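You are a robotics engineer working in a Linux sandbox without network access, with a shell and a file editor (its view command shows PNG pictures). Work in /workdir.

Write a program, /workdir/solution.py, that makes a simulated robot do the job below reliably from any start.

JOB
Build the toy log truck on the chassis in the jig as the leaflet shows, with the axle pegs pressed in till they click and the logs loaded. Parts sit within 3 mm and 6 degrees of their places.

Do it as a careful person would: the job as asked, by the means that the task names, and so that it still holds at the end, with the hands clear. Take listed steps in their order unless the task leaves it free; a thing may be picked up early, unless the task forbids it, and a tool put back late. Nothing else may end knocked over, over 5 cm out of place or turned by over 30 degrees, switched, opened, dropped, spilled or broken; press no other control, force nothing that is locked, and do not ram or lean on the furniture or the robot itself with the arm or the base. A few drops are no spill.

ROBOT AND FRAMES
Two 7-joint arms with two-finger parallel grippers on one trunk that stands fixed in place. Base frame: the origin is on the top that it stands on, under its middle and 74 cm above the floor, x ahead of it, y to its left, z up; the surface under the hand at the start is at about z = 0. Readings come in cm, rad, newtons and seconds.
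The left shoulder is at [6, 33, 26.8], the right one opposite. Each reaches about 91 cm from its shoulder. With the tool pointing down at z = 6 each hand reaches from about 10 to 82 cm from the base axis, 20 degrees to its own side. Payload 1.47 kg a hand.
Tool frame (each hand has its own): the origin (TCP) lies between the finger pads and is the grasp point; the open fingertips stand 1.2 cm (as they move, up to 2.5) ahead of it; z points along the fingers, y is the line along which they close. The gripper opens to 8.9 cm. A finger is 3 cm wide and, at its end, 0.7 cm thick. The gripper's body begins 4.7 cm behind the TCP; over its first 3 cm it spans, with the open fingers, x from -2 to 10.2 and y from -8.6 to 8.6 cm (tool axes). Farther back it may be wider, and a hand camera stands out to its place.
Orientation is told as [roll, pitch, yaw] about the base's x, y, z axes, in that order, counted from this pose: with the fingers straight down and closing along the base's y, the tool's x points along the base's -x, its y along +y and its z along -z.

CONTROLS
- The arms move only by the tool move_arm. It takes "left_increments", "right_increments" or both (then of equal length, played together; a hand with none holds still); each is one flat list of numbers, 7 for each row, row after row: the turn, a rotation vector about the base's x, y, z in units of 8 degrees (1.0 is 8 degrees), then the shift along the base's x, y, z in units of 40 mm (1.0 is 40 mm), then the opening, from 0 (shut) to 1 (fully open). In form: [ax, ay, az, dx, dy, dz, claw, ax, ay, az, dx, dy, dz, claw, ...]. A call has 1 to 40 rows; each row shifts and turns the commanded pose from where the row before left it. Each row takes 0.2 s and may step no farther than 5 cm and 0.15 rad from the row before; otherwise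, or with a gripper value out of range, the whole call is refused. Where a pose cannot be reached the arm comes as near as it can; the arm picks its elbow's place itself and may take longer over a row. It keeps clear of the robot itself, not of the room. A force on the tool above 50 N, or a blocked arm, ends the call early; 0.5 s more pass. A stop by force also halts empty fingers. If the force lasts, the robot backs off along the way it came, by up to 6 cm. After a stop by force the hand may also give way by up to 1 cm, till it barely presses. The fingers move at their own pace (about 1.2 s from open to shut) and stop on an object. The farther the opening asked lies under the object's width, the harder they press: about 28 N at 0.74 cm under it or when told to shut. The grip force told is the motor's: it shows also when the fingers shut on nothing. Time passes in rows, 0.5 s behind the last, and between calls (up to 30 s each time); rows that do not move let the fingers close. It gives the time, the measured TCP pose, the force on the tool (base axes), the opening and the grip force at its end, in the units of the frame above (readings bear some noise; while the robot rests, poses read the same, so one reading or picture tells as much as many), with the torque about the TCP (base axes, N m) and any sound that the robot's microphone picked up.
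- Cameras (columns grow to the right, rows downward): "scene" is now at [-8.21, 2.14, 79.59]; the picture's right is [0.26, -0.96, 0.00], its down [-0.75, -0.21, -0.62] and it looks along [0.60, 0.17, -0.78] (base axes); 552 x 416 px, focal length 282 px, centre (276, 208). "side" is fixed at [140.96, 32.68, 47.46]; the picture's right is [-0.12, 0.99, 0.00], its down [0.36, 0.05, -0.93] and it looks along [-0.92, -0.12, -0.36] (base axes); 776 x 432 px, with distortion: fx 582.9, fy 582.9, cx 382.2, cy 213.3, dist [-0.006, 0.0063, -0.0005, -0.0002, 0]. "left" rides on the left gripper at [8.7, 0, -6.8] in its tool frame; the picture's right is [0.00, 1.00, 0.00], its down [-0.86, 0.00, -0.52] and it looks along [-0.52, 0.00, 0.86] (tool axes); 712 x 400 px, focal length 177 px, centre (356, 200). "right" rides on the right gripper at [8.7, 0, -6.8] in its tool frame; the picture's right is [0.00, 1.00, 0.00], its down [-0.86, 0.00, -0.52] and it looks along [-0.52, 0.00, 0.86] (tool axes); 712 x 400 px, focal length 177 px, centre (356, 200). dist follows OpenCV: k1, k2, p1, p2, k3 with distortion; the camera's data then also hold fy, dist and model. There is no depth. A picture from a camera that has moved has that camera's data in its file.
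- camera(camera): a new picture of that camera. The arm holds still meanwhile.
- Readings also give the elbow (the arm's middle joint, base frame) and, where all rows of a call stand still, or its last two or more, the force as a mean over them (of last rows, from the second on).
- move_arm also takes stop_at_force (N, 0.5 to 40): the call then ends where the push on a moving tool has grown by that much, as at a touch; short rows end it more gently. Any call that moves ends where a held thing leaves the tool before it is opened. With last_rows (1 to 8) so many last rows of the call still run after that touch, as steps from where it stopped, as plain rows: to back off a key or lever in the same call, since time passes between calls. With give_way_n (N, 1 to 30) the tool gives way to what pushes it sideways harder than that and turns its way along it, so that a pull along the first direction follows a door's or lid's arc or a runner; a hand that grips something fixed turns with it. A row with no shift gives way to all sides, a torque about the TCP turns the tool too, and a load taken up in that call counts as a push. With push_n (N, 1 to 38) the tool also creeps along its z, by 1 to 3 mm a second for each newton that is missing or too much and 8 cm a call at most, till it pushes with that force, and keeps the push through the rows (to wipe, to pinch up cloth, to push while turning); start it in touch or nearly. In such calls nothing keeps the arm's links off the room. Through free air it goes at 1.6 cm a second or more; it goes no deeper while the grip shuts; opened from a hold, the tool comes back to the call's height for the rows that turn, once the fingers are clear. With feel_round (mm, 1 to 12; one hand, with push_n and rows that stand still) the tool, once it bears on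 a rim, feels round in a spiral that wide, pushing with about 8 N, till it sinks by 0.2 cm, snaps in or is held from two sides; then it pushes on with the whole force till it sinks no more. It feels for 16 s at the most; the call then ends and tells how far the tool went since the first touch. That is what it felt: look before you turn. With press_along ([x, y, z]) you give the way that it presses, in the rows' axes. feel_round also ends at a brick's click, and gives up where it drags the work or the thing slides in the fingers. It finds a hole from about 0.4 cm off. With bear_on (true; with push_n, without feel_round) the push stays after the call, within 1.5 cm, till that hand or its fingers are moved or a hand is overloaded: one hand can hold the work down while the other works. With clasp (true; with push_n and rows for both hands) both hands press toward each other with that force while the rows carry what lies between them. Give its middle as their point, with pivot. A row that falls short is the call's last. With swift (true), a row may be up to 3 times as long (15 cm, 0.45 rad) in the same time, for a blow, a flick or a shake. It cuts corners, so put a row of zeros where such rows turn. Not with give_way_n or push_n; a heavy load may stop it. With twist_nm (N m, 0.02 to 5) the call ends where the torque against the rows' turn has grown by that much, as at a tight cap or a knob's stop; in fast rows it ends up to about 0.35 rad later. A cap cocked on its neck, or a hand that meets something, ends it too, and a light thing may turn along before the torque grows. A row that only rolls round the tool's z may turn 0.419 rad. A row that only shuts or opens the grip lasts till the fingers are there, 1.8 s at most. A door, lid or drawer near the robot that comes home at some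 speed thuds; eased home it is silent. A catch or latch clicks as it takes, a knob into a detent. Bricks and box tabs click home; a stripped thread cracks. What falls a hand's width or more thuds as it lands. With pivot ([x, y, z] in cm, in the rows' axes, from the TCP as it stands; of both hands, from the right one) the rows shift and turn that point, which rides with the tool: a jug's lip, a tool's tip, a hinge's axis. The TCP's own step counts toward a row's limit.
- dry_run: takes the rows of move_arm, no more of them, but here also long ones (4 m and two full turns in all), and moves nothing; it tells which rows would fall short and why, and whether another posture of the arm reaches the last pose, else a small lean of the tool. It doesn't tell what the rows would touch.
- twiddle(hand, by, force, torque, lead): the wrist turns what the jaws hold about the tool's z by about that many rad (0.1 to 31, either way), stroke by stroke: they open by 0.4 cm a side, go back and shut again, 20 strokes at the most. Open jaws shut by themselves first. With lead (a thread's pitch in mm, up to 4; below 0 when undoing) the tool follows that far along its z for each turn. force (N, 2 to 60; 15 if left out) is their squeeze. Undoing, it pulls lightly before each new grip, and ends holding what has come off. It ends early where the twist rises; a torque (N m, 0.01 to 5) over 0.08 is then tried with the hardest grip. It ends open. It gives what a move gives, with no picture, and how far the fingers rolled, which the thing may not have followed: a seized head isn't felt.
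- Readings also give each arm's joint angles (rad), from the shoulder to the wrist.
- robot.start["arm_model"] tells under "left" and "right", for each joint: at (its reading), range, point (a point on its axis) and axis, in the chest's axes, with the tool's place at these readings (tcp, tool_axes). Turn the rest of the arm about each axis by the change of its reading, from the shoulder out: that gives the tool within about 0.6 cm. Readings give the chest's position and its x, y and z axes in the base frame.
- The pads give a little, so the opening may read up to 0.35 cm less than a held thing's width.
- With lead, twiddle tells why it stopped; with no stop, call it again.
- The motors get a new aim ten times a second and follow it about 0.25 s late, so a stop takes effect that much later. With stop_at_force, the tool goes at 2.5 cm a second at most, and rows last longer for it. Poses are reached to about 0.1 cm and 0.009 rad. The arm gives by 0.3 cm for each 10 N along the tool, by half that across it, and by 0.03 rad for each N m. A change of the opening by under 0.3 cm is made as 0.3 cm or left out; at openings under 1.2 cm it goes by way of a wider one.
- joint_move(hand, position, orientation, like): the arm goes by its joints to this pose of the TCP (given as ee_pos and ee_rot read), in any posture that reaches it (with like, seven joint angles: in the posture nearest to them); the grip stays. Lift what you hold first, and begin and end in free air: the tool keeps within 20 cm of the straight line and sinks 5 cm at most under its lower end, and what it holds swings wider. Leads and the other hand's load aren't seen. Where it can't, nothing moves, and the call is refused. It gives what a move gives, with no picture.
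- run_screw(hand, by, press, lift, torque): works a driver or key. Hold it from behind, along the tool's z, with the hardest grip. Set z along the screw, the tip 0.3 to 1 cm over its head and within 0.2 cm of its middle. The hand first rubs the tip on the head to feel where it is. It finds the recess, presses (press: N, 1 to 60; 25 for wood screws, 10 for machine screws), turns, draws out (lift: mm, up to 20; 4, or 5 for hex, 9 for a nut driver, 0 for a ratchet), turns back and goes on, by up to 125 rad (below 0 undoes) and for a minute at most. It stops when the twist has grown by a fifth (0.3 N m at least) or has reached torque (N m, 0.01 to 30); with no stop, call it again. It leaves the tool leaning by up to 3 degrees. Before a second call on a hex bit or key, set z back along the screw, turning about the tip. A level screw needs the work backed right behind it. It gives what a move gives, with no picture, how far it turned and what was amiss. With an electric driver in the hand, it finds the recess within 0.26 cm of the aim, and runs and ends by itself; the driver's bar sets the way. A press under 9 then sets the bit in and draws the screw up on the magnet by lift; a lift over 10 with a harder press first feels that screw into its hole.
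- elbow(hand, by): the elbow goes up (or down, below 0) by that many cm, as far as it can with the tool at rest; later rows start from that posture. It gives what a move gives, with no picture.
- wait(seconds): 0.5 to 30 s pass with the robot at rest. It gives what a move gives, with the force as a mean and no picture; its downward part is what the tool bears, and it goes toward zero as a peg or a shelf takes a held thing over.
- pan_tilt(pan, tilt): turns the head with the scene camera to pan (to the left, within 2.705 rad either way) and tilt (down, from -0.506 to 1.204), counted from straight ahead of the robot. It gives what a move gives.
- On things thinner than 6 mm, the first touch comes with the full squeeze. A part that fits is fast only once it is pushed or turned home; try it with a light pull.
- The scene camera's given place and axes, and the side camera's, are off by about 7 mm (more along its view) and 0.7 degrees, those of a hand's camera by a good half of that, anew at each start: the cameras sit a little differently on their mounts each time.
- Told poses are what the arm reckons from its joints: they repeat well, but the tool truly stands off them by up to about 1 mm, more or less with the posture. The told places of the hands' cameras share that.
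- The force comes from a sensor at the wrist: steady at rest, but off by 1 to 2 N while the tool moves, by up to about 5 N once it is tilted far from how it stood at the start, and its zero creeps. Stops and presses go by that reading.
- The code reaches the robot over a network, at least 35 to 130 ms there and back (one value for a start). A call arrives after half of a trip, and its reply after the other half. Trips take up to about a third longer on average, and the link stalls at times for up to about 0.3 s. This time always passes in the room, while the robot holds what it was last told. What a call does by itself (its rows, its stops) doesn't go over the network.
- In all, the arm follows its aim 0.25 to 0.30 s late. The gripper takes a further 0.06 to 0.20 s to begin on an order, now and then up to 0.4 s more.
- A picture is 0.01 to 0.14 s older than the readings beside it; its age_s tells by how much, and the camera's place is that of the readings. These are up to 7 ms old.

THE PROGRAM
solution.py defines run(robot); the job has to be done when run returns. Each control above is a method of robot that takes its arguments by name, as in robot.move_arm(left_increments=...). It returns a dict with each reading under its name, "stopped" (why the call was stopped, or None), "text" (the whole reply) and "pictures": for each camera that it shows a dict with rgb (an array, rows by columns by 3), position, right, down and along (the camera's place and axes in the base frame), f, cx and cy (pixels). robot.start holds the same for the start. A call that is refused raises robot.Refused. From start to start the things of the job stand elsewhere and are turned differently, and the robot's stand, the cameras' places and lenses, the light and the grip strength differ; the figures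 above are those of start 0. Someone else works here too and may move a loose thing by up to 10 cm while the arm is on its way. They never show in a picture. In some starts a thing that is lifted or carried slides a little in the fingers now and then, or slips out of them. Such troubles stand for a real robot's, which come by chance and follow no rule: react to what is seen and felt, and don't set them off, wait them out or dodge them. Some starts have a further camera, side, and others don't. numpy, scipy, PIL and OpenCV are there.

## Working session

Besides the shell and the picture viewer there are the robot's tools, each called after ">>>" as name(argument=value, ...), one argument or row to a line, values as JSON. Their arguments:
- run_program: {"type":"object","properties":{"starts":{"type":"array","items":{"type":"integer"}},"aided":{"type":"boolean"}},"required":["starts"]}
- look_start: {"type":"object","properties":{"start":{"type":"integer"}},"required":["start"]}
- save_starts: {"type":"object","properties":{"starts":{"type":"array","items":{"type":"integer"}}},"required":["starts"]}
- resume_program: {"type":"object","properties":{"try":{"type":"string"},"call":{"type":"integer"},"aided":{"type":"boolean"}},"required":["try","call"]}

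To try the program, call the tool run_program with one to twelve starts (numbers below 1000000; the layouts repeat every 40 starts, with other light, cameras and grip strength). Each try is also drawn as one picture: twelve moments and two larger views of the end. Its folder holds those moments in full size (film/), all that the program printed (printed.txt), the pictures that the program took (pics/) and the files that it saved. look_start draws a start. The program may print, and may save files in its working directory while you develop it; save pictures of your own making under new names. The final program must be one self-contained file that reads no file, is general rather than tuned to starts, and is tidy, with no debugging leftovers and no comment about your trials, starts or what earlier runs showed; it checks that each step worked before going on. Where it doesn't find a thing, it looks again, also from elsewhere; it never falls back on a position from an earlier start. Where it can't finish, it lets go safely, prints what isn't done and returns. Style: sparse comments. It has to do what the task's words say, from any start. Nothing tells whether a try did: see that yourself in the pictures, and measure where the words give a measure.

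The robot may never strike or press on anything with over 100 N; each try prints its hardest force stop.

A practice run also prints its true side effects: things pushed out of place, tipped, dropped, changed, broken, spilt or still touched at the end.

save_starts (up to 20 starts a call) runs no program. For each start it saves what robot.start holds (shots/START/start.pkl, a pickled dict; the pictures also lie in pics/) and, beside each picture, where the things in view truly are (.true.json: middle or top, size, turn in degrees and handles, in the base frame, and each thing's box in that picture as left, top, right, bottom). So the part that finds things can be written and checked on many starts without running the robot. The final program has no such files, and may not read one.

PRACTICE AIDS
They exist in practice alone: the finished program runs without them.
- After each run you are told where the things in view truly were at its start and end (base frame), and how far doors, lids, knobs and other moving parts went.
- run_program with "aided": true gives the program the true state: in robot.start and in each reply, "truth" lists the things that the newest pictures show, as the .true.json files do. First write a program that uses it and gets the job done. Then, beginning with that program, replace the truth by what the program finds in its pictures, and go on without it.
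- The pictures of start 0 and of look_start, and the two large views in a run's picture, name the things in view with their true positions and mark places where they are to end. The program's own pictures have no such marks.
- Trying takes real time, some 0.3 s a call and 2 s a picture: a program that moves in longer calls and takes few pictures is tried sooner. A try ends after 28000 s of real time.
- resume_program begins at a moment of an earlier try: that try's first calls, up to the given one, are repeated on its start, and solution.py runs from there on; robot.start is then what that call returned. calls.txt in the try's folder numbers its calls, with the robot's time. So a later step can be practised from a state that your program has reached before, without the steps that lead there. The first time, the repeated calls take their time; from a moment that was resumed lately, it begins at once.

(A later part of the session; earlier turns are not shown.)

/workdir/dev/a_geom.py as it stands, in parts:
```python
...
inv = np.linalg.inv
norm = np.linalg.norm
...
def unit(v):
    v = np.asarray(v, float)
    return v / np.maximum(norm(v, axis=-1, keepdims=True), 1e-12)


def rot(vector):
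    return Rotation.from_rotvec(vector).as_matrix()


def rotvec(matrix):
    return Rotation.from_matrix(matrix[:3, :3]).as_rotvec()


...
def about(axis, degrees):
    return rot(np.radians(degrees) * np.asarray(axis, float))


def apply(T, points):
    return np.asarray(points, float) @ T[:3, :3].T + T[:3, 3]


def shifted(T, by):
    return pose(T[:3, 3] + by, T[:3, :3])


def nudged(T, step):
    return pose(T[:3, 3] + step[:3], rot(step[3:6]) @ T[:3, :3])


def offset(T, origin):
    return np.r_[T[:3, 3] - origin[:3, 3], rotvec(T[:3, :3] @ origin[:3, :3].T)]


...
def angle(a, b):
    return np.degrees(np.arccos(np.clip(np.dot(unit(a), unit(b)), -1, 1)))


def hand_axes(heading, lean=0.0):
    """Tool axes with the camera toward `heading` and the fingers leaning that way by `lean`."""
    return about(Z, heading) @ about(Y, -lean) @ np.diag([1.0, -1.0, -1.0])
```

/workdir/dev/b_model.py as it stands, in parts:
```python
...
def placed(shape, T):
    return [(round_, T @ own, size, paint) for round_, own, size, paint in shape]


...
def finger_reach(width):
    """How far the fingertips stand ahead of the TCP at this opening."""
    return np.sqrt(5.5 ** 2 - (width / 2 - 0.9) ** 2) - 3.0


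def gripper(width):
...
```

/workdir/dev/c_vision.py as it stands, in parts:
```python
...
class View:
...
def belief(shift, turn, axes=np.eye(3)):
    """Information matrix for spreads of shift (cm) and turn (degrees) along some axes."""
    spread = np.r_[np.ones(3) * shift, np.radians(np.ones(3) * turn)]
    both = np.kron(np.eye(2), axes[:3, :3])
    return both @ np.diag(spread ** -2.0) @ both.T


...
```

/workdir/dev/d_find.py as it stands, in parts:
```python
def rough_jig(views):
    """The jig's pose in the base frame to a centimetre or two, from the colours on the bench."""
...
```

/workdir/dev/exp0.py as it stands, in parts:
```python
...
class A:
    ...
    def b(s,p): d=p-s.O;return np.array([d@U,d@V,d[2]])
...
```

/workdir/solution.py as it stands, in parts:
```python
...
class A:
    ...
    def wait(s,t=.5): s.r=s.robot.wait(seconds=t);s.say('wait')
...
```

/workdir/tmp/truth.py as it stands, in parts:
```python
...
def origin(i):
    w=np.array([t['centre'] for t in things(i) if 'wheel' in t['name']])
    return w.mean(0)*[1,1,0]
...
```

View /workdir/tmp/f.png

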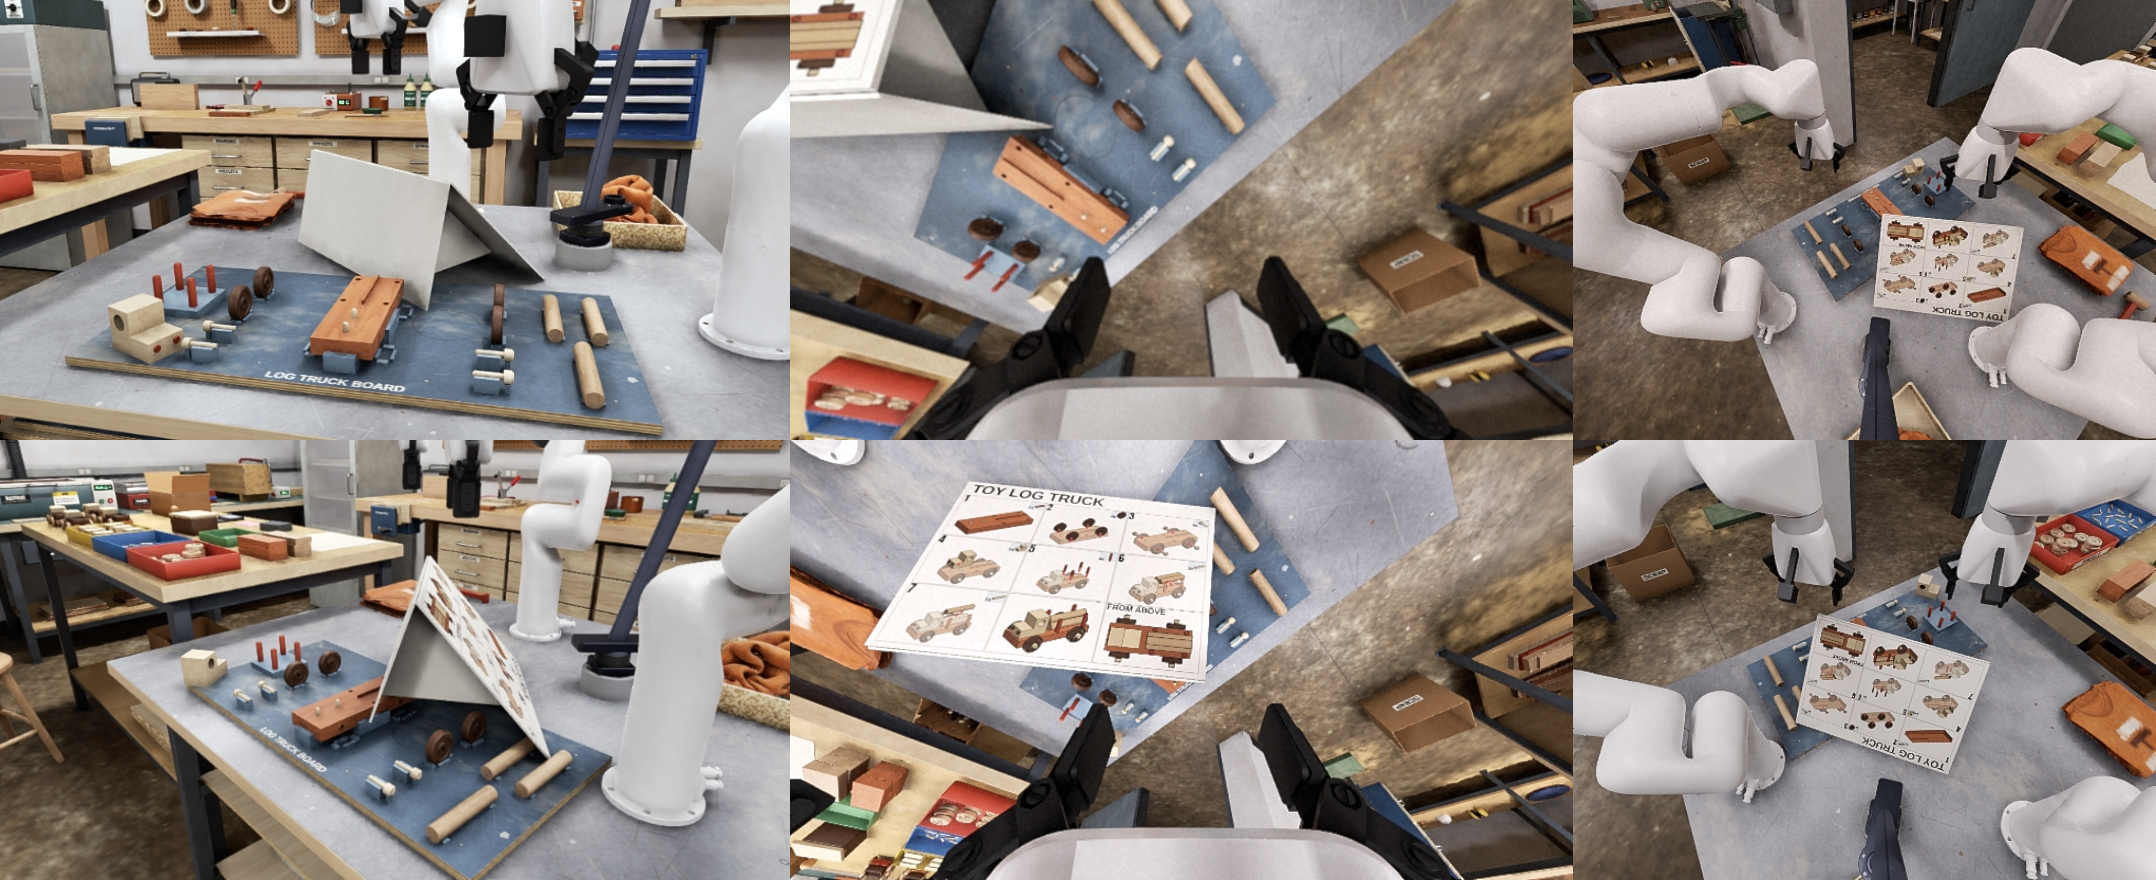

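```bash
cd /workdir; df -h . | tail -1; cat > dev/e_arm.py <<'E'


# ---------------------------------------------------------------- the arm

DOWN = np.diag([-1.0, 1.0, -1.0])
FULL_WIDTH = 8.88


class Setback(Exception):
    """A step went wrong in a way that a new attempt may mend."""


class Arm:
    """One arm. Its poses are given in `frame`, which is the jig's once that is known."""

    def __init__(self, robot, hand):
        start, model = robot.start, robot.start['arm_model'][hand]
        joints = np.array(model['point'])
        wrist = np.array(model['tool_axes']) @ (model['tcp'] - joints[5])
        self.robot, self.hand, self.frame = robot, hand, np.eye(4)
        self.shoulder = start['chest position'] + joints[1] @ np.array(start['chest axes'])
        self.span = norm(joints[3] - joints[1]) + norm(joints[5] - joints[3])
        self.crank, self.length = norm(wrist[:2]), wrist[2]
        self.read(start)
        self.aim, self.opening = self.told, FULL_WIDTH
        self.camera = inv(self.told) @ View(start['pictures'][hand]).told

    def read(self, reply):
        def own(name):
            return reply[f'{self.hand}_{name}']
        self.told = pose(own('ee_pos'), Rotation.from_euler('xyz', own('ee_rot')).as_matrix() @ DOWN)
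        self.force = np.array(own('force')) @ self.frame[:3, :3]
        self.width, self.squeeze = own('width'), own('grasp_force')
        self.stopped, self.text = reply['stopped'], reply['text']
        if self.stopped:
            self.aim = self.told

    @property
    def pose(self):
        return inv(self.frame) @ self.told

    @property
    def target(self):
        return inv(self.frame) @ self.aim

    def posture(self, place, axis):
        """How far the arm is stretched for a TCP place and tool axis, and the tool's x at no wrist twist."""
        to = place - self.length * axis - apply(inv(self.frame), self.shoulder)
        ahead = (to * axis).sum(-1)
        aside = np.sqrt(np.maximum((to * to).sum(-1) - ahead ** 2, 0)) - self.crank
        level = to * (1, 1, 0)
        return np.hypot(ahead, aside) / self.span, unit(level - axis * (level * axis).sum(-1, keepdims=True))

    def strain(self, T):
        stretch, straight = self.posture(T[..., :3, 3], T[..., :3, 2])
        return stretch, np.arctan2(-(straight * T[..., :3, 1]).sum(-1), (straight * T[..., :3, 0]).sum(-1))

    def between(self, a, b):
        """Poses from a to b along which the wrist keeps off its end stops."""
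        first, last = self.strain(a)[1], self.strain(b)[1]
        turn = abs(last - first) + np.radians(angle(a[:3, 2], b[:3, 2]))
        count = int(max(norm(b[:3, 3] - a[:3, 3]) / 3.8, turn / 0.13)) + 1
        path = []
        for s in np.arange(1, count + 1) / count:
            place, axis = a[:3, 3] + s * (b - a)[:3, 3], unit(a[:3, 2] + s * (b - a)[:3, 2])
            x = rot(axis * (first + s * (last - first))) @ self.posture(place, axis)[1]
            path.append(pose(place, np.column_stack([x, np.cross(axis, x), axis])))
        return path

    def rows(self, path, pace):
        rows, here = [], self.aim
        for T in path:
            step = offset(self.frame @ T, here)
            count = int(max(norm(step[:3]) / pace, norm(step[3:]) / min(0.145, pace / 8))) + 1
            rows += [[*step[3:] / count / np.radians(8), *step[:3] / count / 4, self.opening / FULL_WIDTH]] * count
            here = self.frame @ T
        return np.array(rows), here

    def play(self, rows, **options):
        for first in range(0, len(rows), 40):
            increments = {f'{self.hand}_increments': np.ravel(rows[first:first + 40]).tolist()}
            self.read(self.robot.move_arm(**increments, **options))
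            if self.stopped:
                return False
        return True

    def move(self, path, pace=4.0, touch=None):
        """Follows the poses; tells whether it got to the end without a stop."""
        rows, self.aim = self.rows(path, pace)
        return self.play(rows, **({'stop_at_force': touch} if touch else {}))

    def grip(self, opening):
        self.opening = float(np.clip(opening, 0, FULL_WIDTH))
        self.play(np.array([[0, 0, 0, 0, 0, 0, self.opening / FULL_WIDTH]]))

    def settle(self, T, within, turns=3):
        """Moves the aim till the measured pose is T."""
        for _ in range(turns):
            error = offset(T, self.pose)
            if norm(error[:3]) < within:
                break
            self.move([nudged(self.target, np.clip(error, -0.3, 0.3))])

    def swing(self, T):
        """Goes by the joints to a pose, with the elbow up."""
        stretch, twist = self.strain(T)
        self.aim = self.frame @ T
        x, y, _ = self.aim[:3, 3] - self.shoulder
        turn = Rotation.from_matrix(self.aim[:3, :3] @ DOWN).as_euler('xyz')
        self.read(self.robot.joint_move(hand=self.hand, position=self.aim[:3, 3].tolist(), orientation=turn.tolist(),
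                                        like=[-float(np.arctan2(y, x)), 0.0, 0.0, 1.5, 0.0, 1.5, -float(twist)]))
E
cat > dev/f_plan.py <<'E'


# ---------------------------------------------------------------- planning

# Where a part may be pinched: point, closing direction, width, and how little that is liked.
PINCHES = {'wheel': [((0, 0, 0), Y, 4.98, 0)],
           'peg': [((0, 0, 0.45), Y, 1.46, 0)],
           'stake': [((0, 0, 3.1), Y, 1.18, 0), ((0, 0, 2.0), Y, 1.18, 1)],
           'log': [((0, 0, s), Y, 2.18, abs(s)) for s in (0, -1.5, 1.5)],
           'cab': [((-1.3, 0, 3.2), Y, 5.0, 0), ((-1.8, 0, 4.4), Y, 5.0, 0.5), ((1.5, 0, 1.5), Y, 5.0, 1.5),
                   ((-1.8, 0, 4.3), X, 4.2, 0.7), ((0, 0, 1.4), X, 7.8, 3)]}
ROOM_TO_TAKE, ROOM_TO_LEAVE = 1.6, 0.8


def surface(solids, spacing):
    points = []
    for round_, T, size, _ in solids:
        def spread(half):
            return np.linspace(-half, half, int(2 * half / spacing) + 2)
        if round_:
            turns = np.linspace(0, 2 * np.pi, int(7 * size[:2].max() / spacing) + 6, endpoint=False)
            own = [(r * np.cos(a), r * np.sin(a), z) for z in spread(size[2]) for a in turns
                   for r in [np.interp(z, (-size[2], size[2]), size[:2])]]
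        else:
            own = np.array(list(itertools.product(*map(spread, size))))
            own = own[(np.abs(own) > size - 1e-6).any(1)]
        points.append(apply(T, own))
    return np.vstack(points)


@functools.lru_cache(None)
def hand_points(width):
    """Groups of points on the hand, fingertips first, each with the room that it needs."""
    shape = gripper(width)
    tips = [s for s in shape if s[2][0] < 1.6]
    return [(surface(tips, 0.45), 0.08), (surface([s for s in shape if s[2][0] > 1.6], 1.1), 0.4),
            (surface(WRIST, 1.8), 1.0)]


@functools.lru_cache(None)
def part_points(kind):
    return surface(SHAPES[kind], 0.8)


class Room:
    """Solids to keep clear of."""

    def __init__(self, solids):
        self.round = np.array([s[0] for s in solids])
        self.turn, self.centre = np.array([s[1][:3, :3] for s in solids]), np.array([s[1][:3, 3] for s in solids])
        self.size = np.array([[*[size[:2].max()] * 2, size[2]] if round_ else size for round_, _, size, _ in solids])
        self.span = (np.abs(self.turn) @ self.size[..., None])[..., 0]

    def gaps(self, points, limit=2.5):
        near = ((self.centre + self.span + limit > points.min(0))
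                & (self.centre - self.span - limit < points.max(0))).all(1)
        gaps = np.minimum(points[:, 2], limit)
        for round_, turn, centre, size in zip(self.round[near], self.turn[near], self.centre[near], self.size[near]):
            x, y, z = np.abs(turn.T @ (points - centre).T)
            out = (np.hypot(x, y) - size[0], z - size[2]) if round_ else (x - size[0], y - size[1], z - size[2])
            gaps = np.minimum(gaps, np.sqrt(sum(np.maximum(o, 0) ** 2 for o in out)) + np.minimum(np.max(out, 0), 0))
        return gaps

    def spare(self, groups, path, enough=0.3):
        """The least room left over when groups of points go through some poses."""
        least = enough
        for points, need in groups:
            for T in path:
                least = min(least, self.gaps(apply(T, points), need + enough).min() - need)
                if least < 0:
                    return least
        return least


@functools.lru_cache(None)
def grips(kind):
    """Tool poses in the part's frame, with their widths and costs."""
    found = []
    pitches = range(0, 360 if kind == 'cab' else 181, 15)
    for (point, closing, width, cost), pitch, side, across, depth in itertools.product(
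            PINCHES[kind], pitches, SIDES, (0, -0.6, 0.6, -0.95, 0.95, -1.2, 1.2), (0.35, 0.7, 1.15)):
        y, z = side * closing, about(closing, pitch) @ -Z
        x = np.cross(y, z)
        G = pose(point - across * x - (finger_reach(width) - depth) * z, np.column_stack([x, y, z]))
        found.append((G, width, cost + across ** 2 + 2 * (1.15 - depth) ** 2))
    return tuple(map(np.array, zip(*found)))


def alike(kind, T):
    """Poses in which a part looks as it does at T."""
    if kind == 'cab':
        return [T]
    axis = T[:3, 2]
    x = unit(Z - axis * axis[2]) if abs(axis[2]) < 0.9 else unit(X - axis * axis[0])
    T = pose(T[:3, 3], np.column_stack([x, np.cross(axis, x), axis]))
    flips = (0, 180) if kind in ('wheel', 'log') else (0,)
    return [T @ pose(turn=about(X, flip) @ about(Z, roll)) for flip in flips for roll in range(0, 360, 15)]


def way_out(tool):
    """Upward, between the planes of the finger pads."""
    return unit(Z - tool[:3, 1] * tool[2, 1])


def awkwardness(arm, tools):
    stretch, twist = arm.strain(tools)
    lean, roll = np.degrees(np.arccos(np.clip(-tools[..., 2, 2], -1, 1))), np.degrees(np.arcsin(np.abs(tools[..., 2, 1]).clip(0, 1)))
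    cost = (lean / 30) ** 2 + (roll / 25) ** 2 + (twist / 2.0) ** 2 + (np.maximum(stretch - 0.9, 0) / 0.04) ** 2
    return np.where((lean < 68) & (roll < 40) & (np.abs(twist) < 2.6) & (stretch < 0.985), cost, np.inf)


class Station:
    """The tool poses that the grips lead to at the poses where a part is taken or left."""

    def __init__(self, arm, kind, options, held, widths, solids, room):
        poses = [(S, cost) for T, cost in options for S in alike(kind, T)]
        self.kind, self.widths, self.room = kind, widths, room
        self.poses = np.array([S for S, _ in poses])
        self.tools = self.poses[None] @ held[:, None]
        self.cost = awkwardness(arm, self.tools) + [cost for _, cost in poses]
        self.checked = np.zeros(self.cost.shape, bool)
        self.others = Room(solids)
        g, k = np.nonzero(np.isfinite(self.cost))
        for x, side in itertools.product((-1.5, 1.5), SIDES):
            corner = np.column_stack([np.full(len(g), x), side * (widths[g] / 2 + 0.7), finger_reach(widths[g]), 1 + 0 * g])
            if len(g):
                clear = self.others.gaps((self.tools[g, k] @ corner[..., None])[:, :3, 0], 0.1) > 0.08
                self.cost[g[~clear], k[~clear]] = np.inf
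                g, k = g[clear], k[clear]

    def check(self, g, k):
        tool, width = self.tools[g, k], self.widths[g]
        wide = hand_points(min(width + self.room, FULL_WIDTH))
        path = [shifted(tool, s * way_out(tool)) for s in (0, 0.8, 2, 4)]
        spare = self.others.spare(hand_points(width)[:1], path[:1])
        if spare >= 0:
            spare = min(spare, self.others.spare(wide, path))
        if spare >= 0 and Room(placed(SHAPES[self.kind], self.poses[k])).spare(wide, path[:3], 0.0) < 0:
            spare = -1
        self.checked[g, k] = True
        self.cost[g, k] += np.inf if spare < 0 else 5 * (0.3 - spare)


def cheapest(stations, costs, patience=2500):
    """The grip that is clear at all stations at the least cost, and the pose chosen at each."""
    total = costs + sum(s.cost.min(1) for s in stations)
    for _ in range(patience):
        g = total.argmin()
        if not np.isfinite(total[g]):
            break
        chosen = [s.cost[g].argmin() for s in stations]
        open_ = [(s, k) for s, k in zip(stations, chosen) if not s.checked[g, k]]
        if not open_:
            return g, chosen
        open_[-1][0].check(g, open_[-1][1])
        total[g] = costs[g] + sum(s.cost[g].min() for s in stations)
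    return None
E
sed -i '1i import functools' dev/a_geom.py
sed -i 's/\[a-e\]_/[a-h]_/' tmp/lib.py
cat > tmp/t_plan.py <<'E'
exec(open('/workdir/tmp/lib.py').read())
sys.path.insert(0,'/workdir/tmp');import truth
class R: pass
def mk(i):
    r=R();r.start=pickle.load(open(f'/workdir/shots/{i}/start.pkl','rb'))
    arm=Arm(r,'left');arm.frame=pose(truth.origin(i)+4*truth.U,about(Z,45));return arm
def desc(arm,T):
    st,tw=arm.strain(T)
    return f'head {np.degrees(np.arctan2(T[1,0],T[0,0])):.0f} lean {np.degrees(np.arcsin(T[2,0])):.0f} roll {np.degrees(np.arcsin(T[2,1])):.0f} st {st:.2f} tw {np.degrees(tw):.0f}'
if __name__=='__main__':
  for i in map(int,sys.argv[1:]):
    arm=mk(i);print(arm.camera.round(2)[:3].tolist(),arm.span,arm.crank,arm.length)
    parts=[[k,T] for k in HOLDERS for T in HOLDERS[k]]+[['cab',pose((15,-30,1.4))]]
    done=[]
    for kind,goal in STEPS:
        t=time.time()
        p=min([p for p in parts if p[0]==kind and not any(p is d for d in done)],key=lambda p:norm(p[1][:3,3]-goal[:3,3]))
        sol=JIG+[s for q in parts if q is not p for s in placed(SHAPES[q[0]],q[1])]
        G,W,C=grips(kind)
        opts=[(shifted(goal,h*Z),3*h) for h in (0.1,.4,.7,1,1.3)] if kind=='log' else [(shifted(goal,goal[:3,2]*1.0) if kind=='peg' else goal,0)]
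        S=[Station(arm,kind,[(p[1],0)],G,W,sol,ROOM_TO_TAKE),Station(arm,kind,opts,G,W,sol,ROOM_TO_LEAVE)]
        r=cheapest(S,C)
        if r is None: print(kind,'NONE');continue
        g,(a,b)=r
        pt=apply(inv(G[g]),PINCHES[kind][0][0])
        print(kind,goal[:3,3],f'px {pt[0]:.2f} depth {finger_reach(W[g])-pt[2]:.2f} |',desc(arm,S[0].tools[g,a]),'|',desc(arm,S[1].tools[g,b]),f'dz {S[1].poses[b][2,3]-goal[2,3]:.1f} cost {C[g]:.1f} {S[0].cost[g,a]:.1f} {S[1].cost[g,b]:.1f} n {S[0].checked.sum()+S[1].checked.sum()} {time.time()-t:.1f}s')
        p[1]=goal;done.append(p)
E
python3 tmp/t_plan.py 0 36
```

```text
/dev/vda        252G  1.8G   80G   3% /
[[0.0, -0.86, -0.52, 8.64], [1.0, 0.0, 0.0, 0.08], [-0.0, -0.52, 0.86, -6.86]] 64.88581062498467 7.600196162490016 24.677906
wheel [-6.4 -4.6  3.9] px -1.20 depth 0.70 | head -90 lean 0 roll -0 st 0.87 tw 16 | head -90 lean 0 roll -15 st 0.65 tw 14 dz 0.0 cost 1.8 0.0 0.6 n 52 0.1s
wheel [ 6.4 -4.6  3.9] px -1.20 depth 0.70 | head -90 lean 0 roll -0 st 0.91 tw 23 | head -90 lean 0 roll 15 st 0.84 tw 38 dz 0.0 cost 1.8 0.1 0.7 n 66 0.1s
wheel [-6.4  4.6  3.9] px 1.20 depth 0.70 | head -90 lean 0 roll 0 st 0.33 tw 38 | head -90 lean -0 roll -15 st 0.48 tw 19 dz 0.0 cost 1.8 0.1 0.6 n 58 0.0s
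wheel [6.4 4.6 3.9] px 1.20 depth 0.70 | head -90 lean 0 roll 0 st 0.42 tw 48 | head -90 lean -0 roll 15 st 0.71 tw 46 dz 0.0 cost 1.8 0.2 0.8 n 76 0.1s
peg [-6.4   5.35  3.9 ] px 0.95 depth 1.15 | head -90 lean 0 roll 0 st 0.48 tw 56 | head -90 lean 0 roll 0 st 0.49 tw 30 dz 0.0 cost 0.9 0.6 0.1 n 14 0.0s
peg [6.4  5.35 3.9 ] px 0.95 depth 1.15 | head -90 lean 0 roll 0 st 0.55 tw 60 | head -90 lean 0 roll 0 st 0.61 tw 43 dz 0.0 cost 0.9 0.7 0.1 n 14 0.0s
peg [-6.4  -5.35  3.9 ] px -1.20 depth 0.70 | head -90 lean 15 roll 0 st 0.88 tw 31 | head -90 lean 15 roll 0 st 0.62 tw 25 dz 0.0 cost 1.8 0.3 0.4 n 38 0.0s
peg [ 6.4  -5.35  3.9 ] px -1.20 depth 0.70 | head -90 lean 15 roll 0 st 0.92 tw 35 | head -90 lean 15 roll 0 st 0.72 tw 38 dz 0.0 cost 1.8 0.6 0.5 n 29 0.0s
cab [6.2 0.  5.2] px -0.78 depth -0.08 | head -90 lean 45 roll 0 st 0.93 tw 46 | head -90 lean 45 roll 0 st 0.49 tw 61 dz 0.0 cost 1.1 3.0 2.5 n 4 0.2s
stake [-1.   3.   5.2] px 0.00 depth 1.15 | head -75 lean 15 roll 0 st 0.90 tw 7 | head -60 lean 15 roll 0 st 0.50 tw 3 dz 0.0 cost 0.0 0.3 0.3 n 2 0.1s
stake [-9.   3.   5.2] px 0.00 depth 1.15 | head -75 lean 15 roll 0 st 0.87 tw 2 | head -60 lean 15 roll 0 st 0.45 tw -8 dz 0.0 cost 0.0 0.3 0.3 n 2 0.0s
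stake [-1.  -3.   5.2] px 0.00 depth 1.15 | head -75 lean 30 roll 0 st 0.89 tw 6 | head -60 lean 30 roll 0 st 0.49 tw -2 dz 0.0 cost 0.0 1.0 1.0 n 2 0.0s
stake [-9.  -3.   5.2] px 0.00 depth 1.15 | head -75 lean 30 roll 0 st 0.87 tw 1 | head -75 lean 30 roll 0 st 0.44 tw 9 dz 0.0 cost 0.0 1.0 1.0 n 2 0.0s
log [-5.   -1.27  6.3 ] px 0.00 depth 0.35 | head -0 lean 0 roll -0 st 0.27 tw -41 | head -0 lean 0 roll -0 st 0.63 tw -64 dz 0.4 cost 1.3 0.1 1.5 n 78 0.4s
log [-5.    1.27  6.3 ] px 0.00 depth 0.35 | head -0 lean 0 roll -0 st 0.22 tw -31 | head -0 lean 0 roll 15 st 0.50 tw -58 dz 1.0 cost 1.3 0.1 4.7 n 87 0.3s
log [-5.   0.   8.1] px 0.00 depth 0.35 | head -0 lean 0 roll -0 st 0.44 tw -22 | head -0 lean 0 roll -0 st 0.62 tw -64 dz 0.1 cost 1.3 0.0 0.6 n 12 0.3s
[[0.0, -0.86, -0.52, 8.68], [1.0, 0.0, 0.0, 0.07], [-0.0, -0.52, 0.86, -6.95]] 64.88459790042836 7.596888037169559 24.677568
wheel [-6.4 -4.6  3.9] px -0.95 depth 0.70 | head -90 lean 0 roll -0 st 0.98 tw -2 | head -90 lean 0 roll -15 st 0.78 tw -7 dz 0.0 cost 1.3 3.9 1.3 n 209 0.1s
wheel [ 6.4 -4.6  3.9] px -0.95 depth 0.70 | head -90 lean 0 roll -0 st 0.98 tw 5 | head -90 lean 0 roll 15 st 0.82 tw 18 dz 0.0 cost 1.3 4.3 1.3 n 219 0.1s
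wheel [-6.4  4.6  3.9] px 1.20 depth 0.70 | head -90 lean 0 roll 0 st 0.39 tw -4 | head -90 lean -0 roll -15 st 0.61 tw -9 dz 0.0 cost 1.8 0.0 0.6 n 64 0.0s
wheel [6.4 4.6 3.9] px 1.20 depth 0.70 | head -90 lean 0 roll 0 st 0.40 tw 10 | head -90 lean -0 roll 15 st 0.66 tw 22 dz 0.0 cost 1.8 0.0 0.6 n 64 0.0s
peg [-6.4   5.35  3.9 ] px 0.95 depth 1.15 | head -90 lean 0 roll 0 st 0.41 tw 21 | head -90 lean 0 roll 0 st 0.57 tw -1 dz 0.0 cost 0.9 0.4 0.0 n 16 0.0s
peg [6.4  5.35 3.9 ] px 0.95 depth 1.15 | head -90 lean 0 roll 0 st 0.44 tw 29 | head -90 lean 0 roll 0 st 0.59 tw 15 dz 0.0 cost 0.9 0.5 0.0 n 14 0.0s
peg [-6.4  -5.35  3.9 ] px -1.20 depth 0.70 | head -90 lean 15 roll 0 st 0.92 tw 11 | head -90 lean 15 roll 0 st 0.71 tw -1 dz 0.0 cost 1.8 0.5 0.4 n 28 0.0s
peg [ 6.4  -5.35  3.9 ] px -1.20 depth 0.70 | head -94 lean 14 roll -15 st 0.92 tw 9 | head -90 lean 15 roll 0 st 0.73 tw 13 dz 0.0 cost 1.8 1.0 0.4 n 37 0.0s
cab [6.2 0.  5.2] px -0.78 depth -0.08 | head -90 lean 45 roll 0 st 0.94 tw 23 | head -90 lean 45 roll 0 st 0.46 tw 23 dz 0.0 cost 1.1 3.4 2.3 n 4 0.0s
stake [-1.   3.   5.2] px 0.00 depth 1.15 | head -90 lean 30 roll 0 st 0.90 tw 6 | head -75 lean 30 roll 0 st 0.46 tw -15 dz 0.0 cost 0.0 1.0 1.0 n 3 0.0s
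stake [-9.   3.   5.2] px 0.00 depth 1.15 | head -90 lean 30 roll 0 st 0.89 tw 0 | head -105 lean 30 roll 0 st 0.46 tw 18 dz 0.0 cost 0.0 1.0 1.0 n 3 0.0s
stake [-1.  -3.   5.2] px 0.00 depth 1.15 | head -90 lean 45 roll 0 st 0.93 tw 7 | head -60 lean 45 roll 0 st 0.52 tw -46 dz 0.0 cost 0.0 2.7 2.4 n 5 0.0s
stake [-9.  -3.   5.2] px 0.00 depth 1.15 | head -90 lean 45 roll 0 st 0.92 tw 0 | head -90 lean 45 roll 0 st 0.49 tw -7 dz 0.0 cost 0.0 2.6 2.3 n 2 0.0s
log [-5.   -1.27  6.3 ] px 0.00 depth 0.35 | head 180 lean -0 roll 0 st 0.30 tw 88 | head 0 lean 0 roll -15 st 0.82 tw -89 dz 0.1 cost 1.3 0.6 1.8 n 123 0.3s
log [-5.    1.27  6.3 ] px 0.00 depth 0.35 | head 180 lean -0 roll 0 st 0.21 tw 87 | head -0 lean 0 roll 15 st 0.57 tw -89 dz 1.0 cost 1.3 0.6 5.1 n 122 0.3s
log [-5.   0.   8.1] px 0.00 depth 0.35 | head -0 lean 0 roll -0 st 0.30 tw -61 | head -0 lean 0 roll -0 st 0.70 tw -89 dz 0.1 cost 1.3 0.3 0.9 n 18 0.3s
```

```bash
cd /workdir; python3 - <<'E'
import re
s=open('dev/f_plan.py').read()
s=s.replace("(0.35, 0.7, 1.15)","(0.45, 0.75, 1.15)")
open('dev/f_plan.py','w').write(s)
E
cat > dev/g_cell.py <<'E'


# ---------------------------------------------------------------- the bench as the robot knows it

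# The leaflet stands behind the board.
BEHIND = box('table', (-45, -22), (-24, 24), (0, 24))
# Places (TCP, heading, lean) from which the hand camera takes in the board.
OVERVIEW = [((2, 4, 27), -90, 25), ((3, 0, 17), -15, 25), ((2, -4, 15), -80, -12),
            ((4, 2, 16), -165, 0), ((0, -12, 18), -90, 35)]


class Part:
    def __init__(self, kind, T):
        self.kind, self.pose, self.built = kind, T, False


class Cell:
    """The arm, its camera, and where the jig and the parts are."""

    def __init__(self, robot):
        self.robot = robot
        self.arm = Arm(robot, 'left')
        self.parts = [Part(kind, T) for kind, places in HOLDERS.items() for T in places] + [Part('cab', None)]
        self.jig, self.mount = np.eye(4), np.eye(4)
        self.load, self.held = None, None

    def part_solids(self, without=None):
        return [s for p in self.parts if p.pose is not None and p is not without and p is not self.load
                for s in placed(SHAPES[p.kind], p.pose)]

    def obstacles(self, without=None):
        return JIG + BEHIND + self.part_solids(without)

    def scenery(self, view, without=None):
        """All that a view should show besides the jig and one part."""
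        solids = self.part_solids(without) + placed(gripper(view.width), view.tool)
        if self.load and self.load is not without:
            solids += placed(SHAPES[self.load.kind], view.tool @ self.held)
        return solids

    def snap(self):
        view = View(self.robot.camera(camera=self.arm.hand)['pictures'][self.arm.hand])
        view.width = self.arm.width
        return self.locate_view(view, self.jig)

    def locate_view(self, view, jig):
        view.eye = inv(jig) @ view.told @ self.mount
        view.tool = inv(jig) @ view.told @ inv(self.arm.camera)
        return view

    def fit_jig(self, view, prior, reaches):
        return fit(LANDMARKS, np.eye(4), [(view, FITTINGS + self.scenery(view))], prior, reaches, spacing=3.5)

    def look(self):
        """Takes a picture and trims the arm's frame by what it shows of the jig."""
        view = self.snap()
        error, view.support = self.fit_jig(view, belief(0.04, 0.07), (2, 1.5))
        self.arm.frame = self.jig @ error
        return self.locate_view(view, self.arm.frame)

    def calibrate(self, views):
        """Finds the jig's pose and the camera's seat on the hand from several views."""
        for reaches in ((8, 4, 2), (2, 1.5)):
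            sights = []
            for view in views:
                error, view.support = self.fit_jig(self.locate_view(view, self.jig), belief(1, 2), reaches)
                if view.support > 0.3:
                    sights.append((view.told, inv(view.eye) @ error))
            if len(sights) < 3:
                return False

            def misfit(x):
                jig, mount = nudged(self.jig, x[:6]), nudged(np.eye(4), x[6:])
                errors = [offset(told @ mount @ seen, jig) / np.repeat([0.03, 0.002], 3) for told, seen in sights]
                return np.concatenate(errors + [x[6:] / np.repeat([0.6, 0.012], 3)])
            best = least_squares(misfit, np.zeros(12), loss='soft_l1', f_scale=2.0, x_scale='jac')
            self.jig, self.mount = nudged(self.jig, best.x[:6]), nudged(np.eye(4), best.x[6:])
        self.arm.frame = self.jig
        for view in views:
            self.locate_view(view, self.jig)
        return np.median(np.abs(best.fun)) < 2

    def park_other_arm(self):
        other = Arm(self.robot, 'right')
        up = shifted(other.pose, Z * max(36 - other.pose[2, 3], 0))
        other.move([up, pose([*other.shoulder[:2] + (26, -14), 40], up[:3, :3])])

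    def survey(self):
        arm = self.arm
        self.jig = arm.frame = rough_jig([View(self.robot.start['pictures'][name]) for name in ('scene', 'left', 'right')])[1]
        self.park_other_arm()
        place, heading, lean = OVERVIEW[0]
        arm.swing(pose(place + 6 * Z, hand_axes(heading, lean)))
        views = []
        for place, heading, lean in OVERVIEW:
            self.travel(pose(place, hand_axes(heading, lean)))
            if not views:
                arm.read(self.robot.wait(seconds=0.5))
            views.append(self.snap())
            if len(views) == 1:
                arm.camera = inv(arm.told) @ views[0].told
                error, support = self.fit_jig(self.locate_view(views[0], self.jig), belief(2, 3), (14, 8, 4, 2))
                self.jig = arm.frame = self.jig @ error
        self.calibrate(views)
        return views

    def travel(self, target, rise=None):
        """Goes up, across and down to a pose, as low as stays clear of everything."""
        arm = self.arm
        start = arm.target if rise is None else shifted(arm.target, rise)
        room = Room(self.obstacles())
        groups = [(points, need + 1.0) for points, need in hand_points(round(max(arm.width, arm.opening), 1))]
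        if self.load:
            groups.insert(0, (apply(self.held, part_points(self.load.kind)), 0.8))
        for height in max(start[2, 3], target[2, 3]) + np.arange(0, 25, 1.5):
            a, b = (shifted(T, Z * (height - T[2, 3])) for T in (start, target))
            across = arm.between(a, b)
            halves = [nudged(p, offset(q, p) / 2) for p, q in zip([a] + across, across)]
            if room.spare(groups, across[:-1] + halves, 0.0) >= 0:
                break
        path = [start, a] + across + [shifted(target, Z * min(height - target[2, 3], 0.5)), target]
        path = [T for before, T in zip([arm.target] + path, path) if norm(offset(T, before)) > 1e-3]
        if path and not arm.move(path):
            raise Setback(f'the move was cut short: {arm.stopped}')
E
cat > dev/h_job.py <<'E'


# ---------------------------------------------------------------- the job

# How far before its goal a part can first touch something.
LEAD = {'wheel': 0.5, 'peg': 3.4, 'cab': 1.4, 'stake': 1.15, 'log': 0.0}
PEG_STANDS_OUT = 1.0
NEARBY = [(0, 0), (0, 1), (0, -1), (1, 0), (-1, 0), (0, 2), (0, -2), (1, 1), (-1, -1), (1, -1), (-1, 1)]


def misplacement(kind, T, goal):
    """Distance (cm) and angle (degrees) between two poses of a part."""
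    if kind == 'cab':
        return norm((T - goal)[:3, 3]), np.degrees(norm(offset(T, goal)[3:]))
    tilt = angle(T[:3, 2], goal[:3, 2])
    return norm((T - goal)[:3, 3]), min(tilt, 180 - tilt) if kind in ('wheel', 'log') else tilt


class Job(Cell):
    def see(self, part, T, views, prior, reaches=(4, 2, 1.5)):
        scenes = [(view, JIG + self.scenery(view, part)) for view in views]
        return fit(SHAPES[part.kind], T, scenes, prior, reaches, 1.5, part is self.load)

    def release_poses(self, kind, goal):
        if kind == 'log':
            return [(shifted(goal, h * Z), 3 * h) for h in (0.1, 0.4, 0.7, 1.0, 1.3)]
        return [(shifted(goal, PEG_STANDS_OUT * goal[:3, 2]) if kind == 'peg' else goal, 0)]

    def plan(self, part, options):
        held, widths, costs = grips(part.kind)
        solids = self.obstacles(part)
        stations = [Station(self.arm, part.kind, own, held, widths, solids, room)
                    for own, room in (([(part.pose, 0)], ROOM_TO_TAKE), (options, ROOM_TO_LEAVE))]
        found = cheapest(stations, costs)
        if found is None:
            return None
        g, (first, last) = found
        return held[g], widths[g], stations[0].poses[first], stations[1].poses[last]

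    def take(self, part, options):
        arm = self.arm
        grip, width, start, end = self.plan(part, options)
        tool = start @ grip
        arm.opening = min(width + ROOM_TO_TAKE, FULL_WIDTH)
        self.travel(shifted(tool, 4.5 * way_out(tool)))
        view = self.look()
        seen, support = self.see(part, start, [view], belief(0.15, 3))
        self.note('pick', part, seen, start, support, view)
        if part.kind == 'cab':
            start = seen
        tool = start @ grip
        arm.move([shifted(tool, 2 * way_out(tool)), tool], touch=10)
        arm.settle(tool, 0.1, 1)
        arm.grip(width - 0.9)
        self.held = nudged(inv(grip), offset(inv(arm.pose) @ start, inv(grip)) * (1, 0, 1, 0, 1, 0))
        self.load, self.width = part, width
        return end

    def feel_load(self, view):
        T = view.tool @ self.held
        seen, support = self.see(self.load, T, [view], belief((0.3, 0.05, 0.3), (1, 6, 1), view.tool))
        self.note('held', self.load, seen, T, support, view)
        seen, support = self.see(self.load, T, [view], belief((0.04, 0.05, 0.04), (0.5, 2, 0.5), view.tool))
        self.note('held2', self.load, seen, T, support, view)
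        self.held = inv(view.tool) @ seen

    def put(self, part, goal, end):
        arm, kind = self.arm, part.kind
        back = goal[:3, 2] if kind == 'peg' else Z
        across = (X, Z) if kind == 'peg' else (X, Y)
        lead = LEAD[kind] - (PEG_STANDS_OUT if kind == 'peg' else 0)
        self.travel(shifted(end, (lead + 1.3) * back) @ inv(self.held), rise=Z * (LEAD[kind] % 3.4 + 1.0))
        for k, (a, b) in enumerate(NEARBY):
            self.feel_load(self.look())
            tool = shifted(end, 0.07 * (a * across[0] + b * across[1])) @ inv(self.held)
            before = shifted(tool, (lead + 0.25) * back)
            arm.move([before])
            arm.settle(before, 0.035)
            arm.move([shifted(arm.target, -(lead + 0.25 + (0.15 if kind in ('wheel', 'cab', 'stake') else 0)) * back)], 0.4, touch=5)
            left = (arm.pose - tool)[:3, 3] @ back
            self.note('insert', part, arm.pose @ self.held, end, left, None)
            if left < 0.25 or (kind == 'peg' and left < 1.1):
                break
            arm.move([shifted(before, 0.5 * back)])
        if kind in ('stake', 'cab'):
            arm.move([shifted(tool, -0.45 * back)], 0.3, touch=12)
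            self.note('press', part, arm.pose @ self.held, end, 0, None)
        arm.grip(self.width + ROOM_TO_LEAVE)
        part.pose, self.load = goal, None
        if kind == 'peg':
            self.press(part, goal)
        arm.move([shifted(arm.target, 5 * way_out(arm.target))])
        view = self.look()
        seen, support = self.see(part, goal, [view], belief(0.15, 3))
        self.note('done', part, seen, goal, support, view)
        part.built = True

    def press(self, part, goal):
        arm, out = self.arm, goal[:3, 2]
        head = goal[:3, 3] + 1.1 * out
        turn = hand_axes(-90)
        tool = pose(head + 1.5 * out + (finger_reach(0) - 1.3) * Z, turn)
        arm.move([shifted(arm.target, 1.0 * out), shifted(tool, 2.8 * out)])
        arm.grip(0)
        view = self.look()
        seen, support = self.see(part, shifted(goal, 1.4 * out), [view], belief(0.5, 3))
        self.note('out', part, seen, goal, support, view)
        arm.move([shifted(tool, -0.2 * out)], 0.4, touch=5)
        for _ in range(22):
            error = offset(tool, arm.pose)[:3]
            self.note('push', part, arm.pose, tool, 0, None)
            if arm.force @ out > 34:
                break
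            arm.move([shifted(arm.target, error - out * (error @ out) - 0.25 * out)])
        arm.move([shifted(tool, 1.0 * out)], 0.5)

    def note(self, *args):
        pass

    def build(self, steps):
        for kind, goal in steps:
            part = min((p for p in self.parts if p.kind == kind and not p.built), key=lambda p: norm((p.pose - goal)[:3, 3]))
            end = self.take(part, self.release_poses(kind, goal))
            self.put(part, goal, end)
E
cat > dev/z_debug.py <<'E'


import pickle, time, traceback, os
np.set_printoptions(precision=2, suppress=True, linewidth=200)
class Logger:
    def __init__(s, robot):
        s.robot=robot; s.start=robot.start; s.Refused=robot.Refused; s.log=[('start',{},s.pack(robot.start))]; s.truth=robot.start.get('truth'); s.t=0
        s.out=open('notes.txt','w')
    def pack(s,r):
        r=dict(r)
        if r.get('pictures'): r['pictures']={k:{**v,'rgb':cv2.imencode('.png',np.array(v['rgb']))[1]} for k,v in r['pictures'].items()}
        return r
    def say(s,*a): print(f'[{len(s.log)-1} {s.t:.0f}s]',*a,file=s.out,flush=True)
    def __getattr__(s,name):
        def call(**k):
            try: r=getattr(s.robot,name)(**k)
            except s.Refused as e:
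                s.log.append((name,k,{'refused':str(e)})); s.say('REFUSED',name,e); raise
            s.log.append((name,k,s.pack(r))); s.t=r.get('t',s.t)
            if r.get('truth'): s.truth=r['truth']
            if name!='camera':
                extra=[l for l in r['text'].split('\n') if l and not l.startswith(('left_','right_','chest','head pan','t:','left joints','stopped in row'))]
                if extra: s.say('TEXT',name,*extra)
                if r.get('stopped') and 'as much as was asked' not in r['stopped']: s.say('STOP',r['stopped'])
            return r
        return call
    def save(s): pickle.dump(s.log,open('log.pkl','wb'))
class Debug(Job):
    def note(s,tag,part,T,ref,value,view):
        r=s.robot;a=s.arm;tr=''
        if view is not None:
            c=apply(T,{'peg':(0,0,-1.15),'stake':(0,0,1.6),'cab':(0,0,2.9)}.get(part.kind,(0,0,0)))
            for t in getattr(r,'truth',None) or []:
                p=apply(inv(s.true_jig),t['centre'])
                if part.kind in t['name'].split() and norm(p-c)<3 and (part.kind!='log' or 'cab' not in t['name']): tr=f"true-seen {p-c}"
            tr+=f' jig {offset(inv(s.jig)@a.frame,np.eye(4))[:3]} {view.support:.2f}'
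        d=offset(T,ref)
        r.say(tag,part.kind,'d',d[:3],np.degrees(d[3:]).round(1),f'{value:.2f}','F',a.force.round(1),'w',a.width,tr)
def run(robot):
    r=Logger(robot); t0=time.time()
    try:
        job=Debug(r)
        w=np.array([t['centre'] for t in r.start['truth'] if 'wheel' in t['name']])
        views=job.survey()
        job.true_jig=job.jig
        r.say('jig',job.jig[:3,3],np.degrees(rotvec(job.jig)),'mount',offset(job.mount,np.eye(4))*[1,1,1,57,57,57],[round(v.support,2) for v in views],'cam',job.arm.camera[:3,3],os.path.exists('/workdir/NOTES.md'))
        T=pose((0,0,30),hand_axes(-90));rows,_=job.arm.rows([T,shifted(T,-70*Y)],30)
        d=r.dry_run(left_increments=np.ravel(rows[:40]).tolist());r.say(d)
        cab=[t for l in r.log for t in l[2].get('truth') or [] if 'cab' in t['name']][-1]
        T=inv(job.jig)@pose(np.array(cab['centre'])-2.9*Z,about(Z,cab['yaw']-90))
        job.parts[-1].pose,sup=job.see(job.parts[-1],T,views,belief(1,10),(8,4,2,1.5))
        r.say('cab',T[:3,3],job.parts[-1].pose[:3,3],sup)
        job.build([STEPS[k] for k in (0,2,4,6,8,9,10,11,12,13,14,15)] if w[:,1].mean()>22 else [STEPS[k] for k in (1,3,5,7)])
    except Exception: r.say(traceback.format_exc());print(traceback.format_exc()[-600:])
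    finally:
        r.say('real',time.time()-t0);r.save()
E
cat > mk.sh <<'E'
#!/bin/sh
cd /workdir; cat dev/[a-h]_*.py dev/${1:-z_debug}.py > solution.py; python3 -c "import ast;ast.parse(open('/workdir/solution.py').read())"
E
chmod +x mk.sh; ./mk.sh
```

```text
(no output)
```

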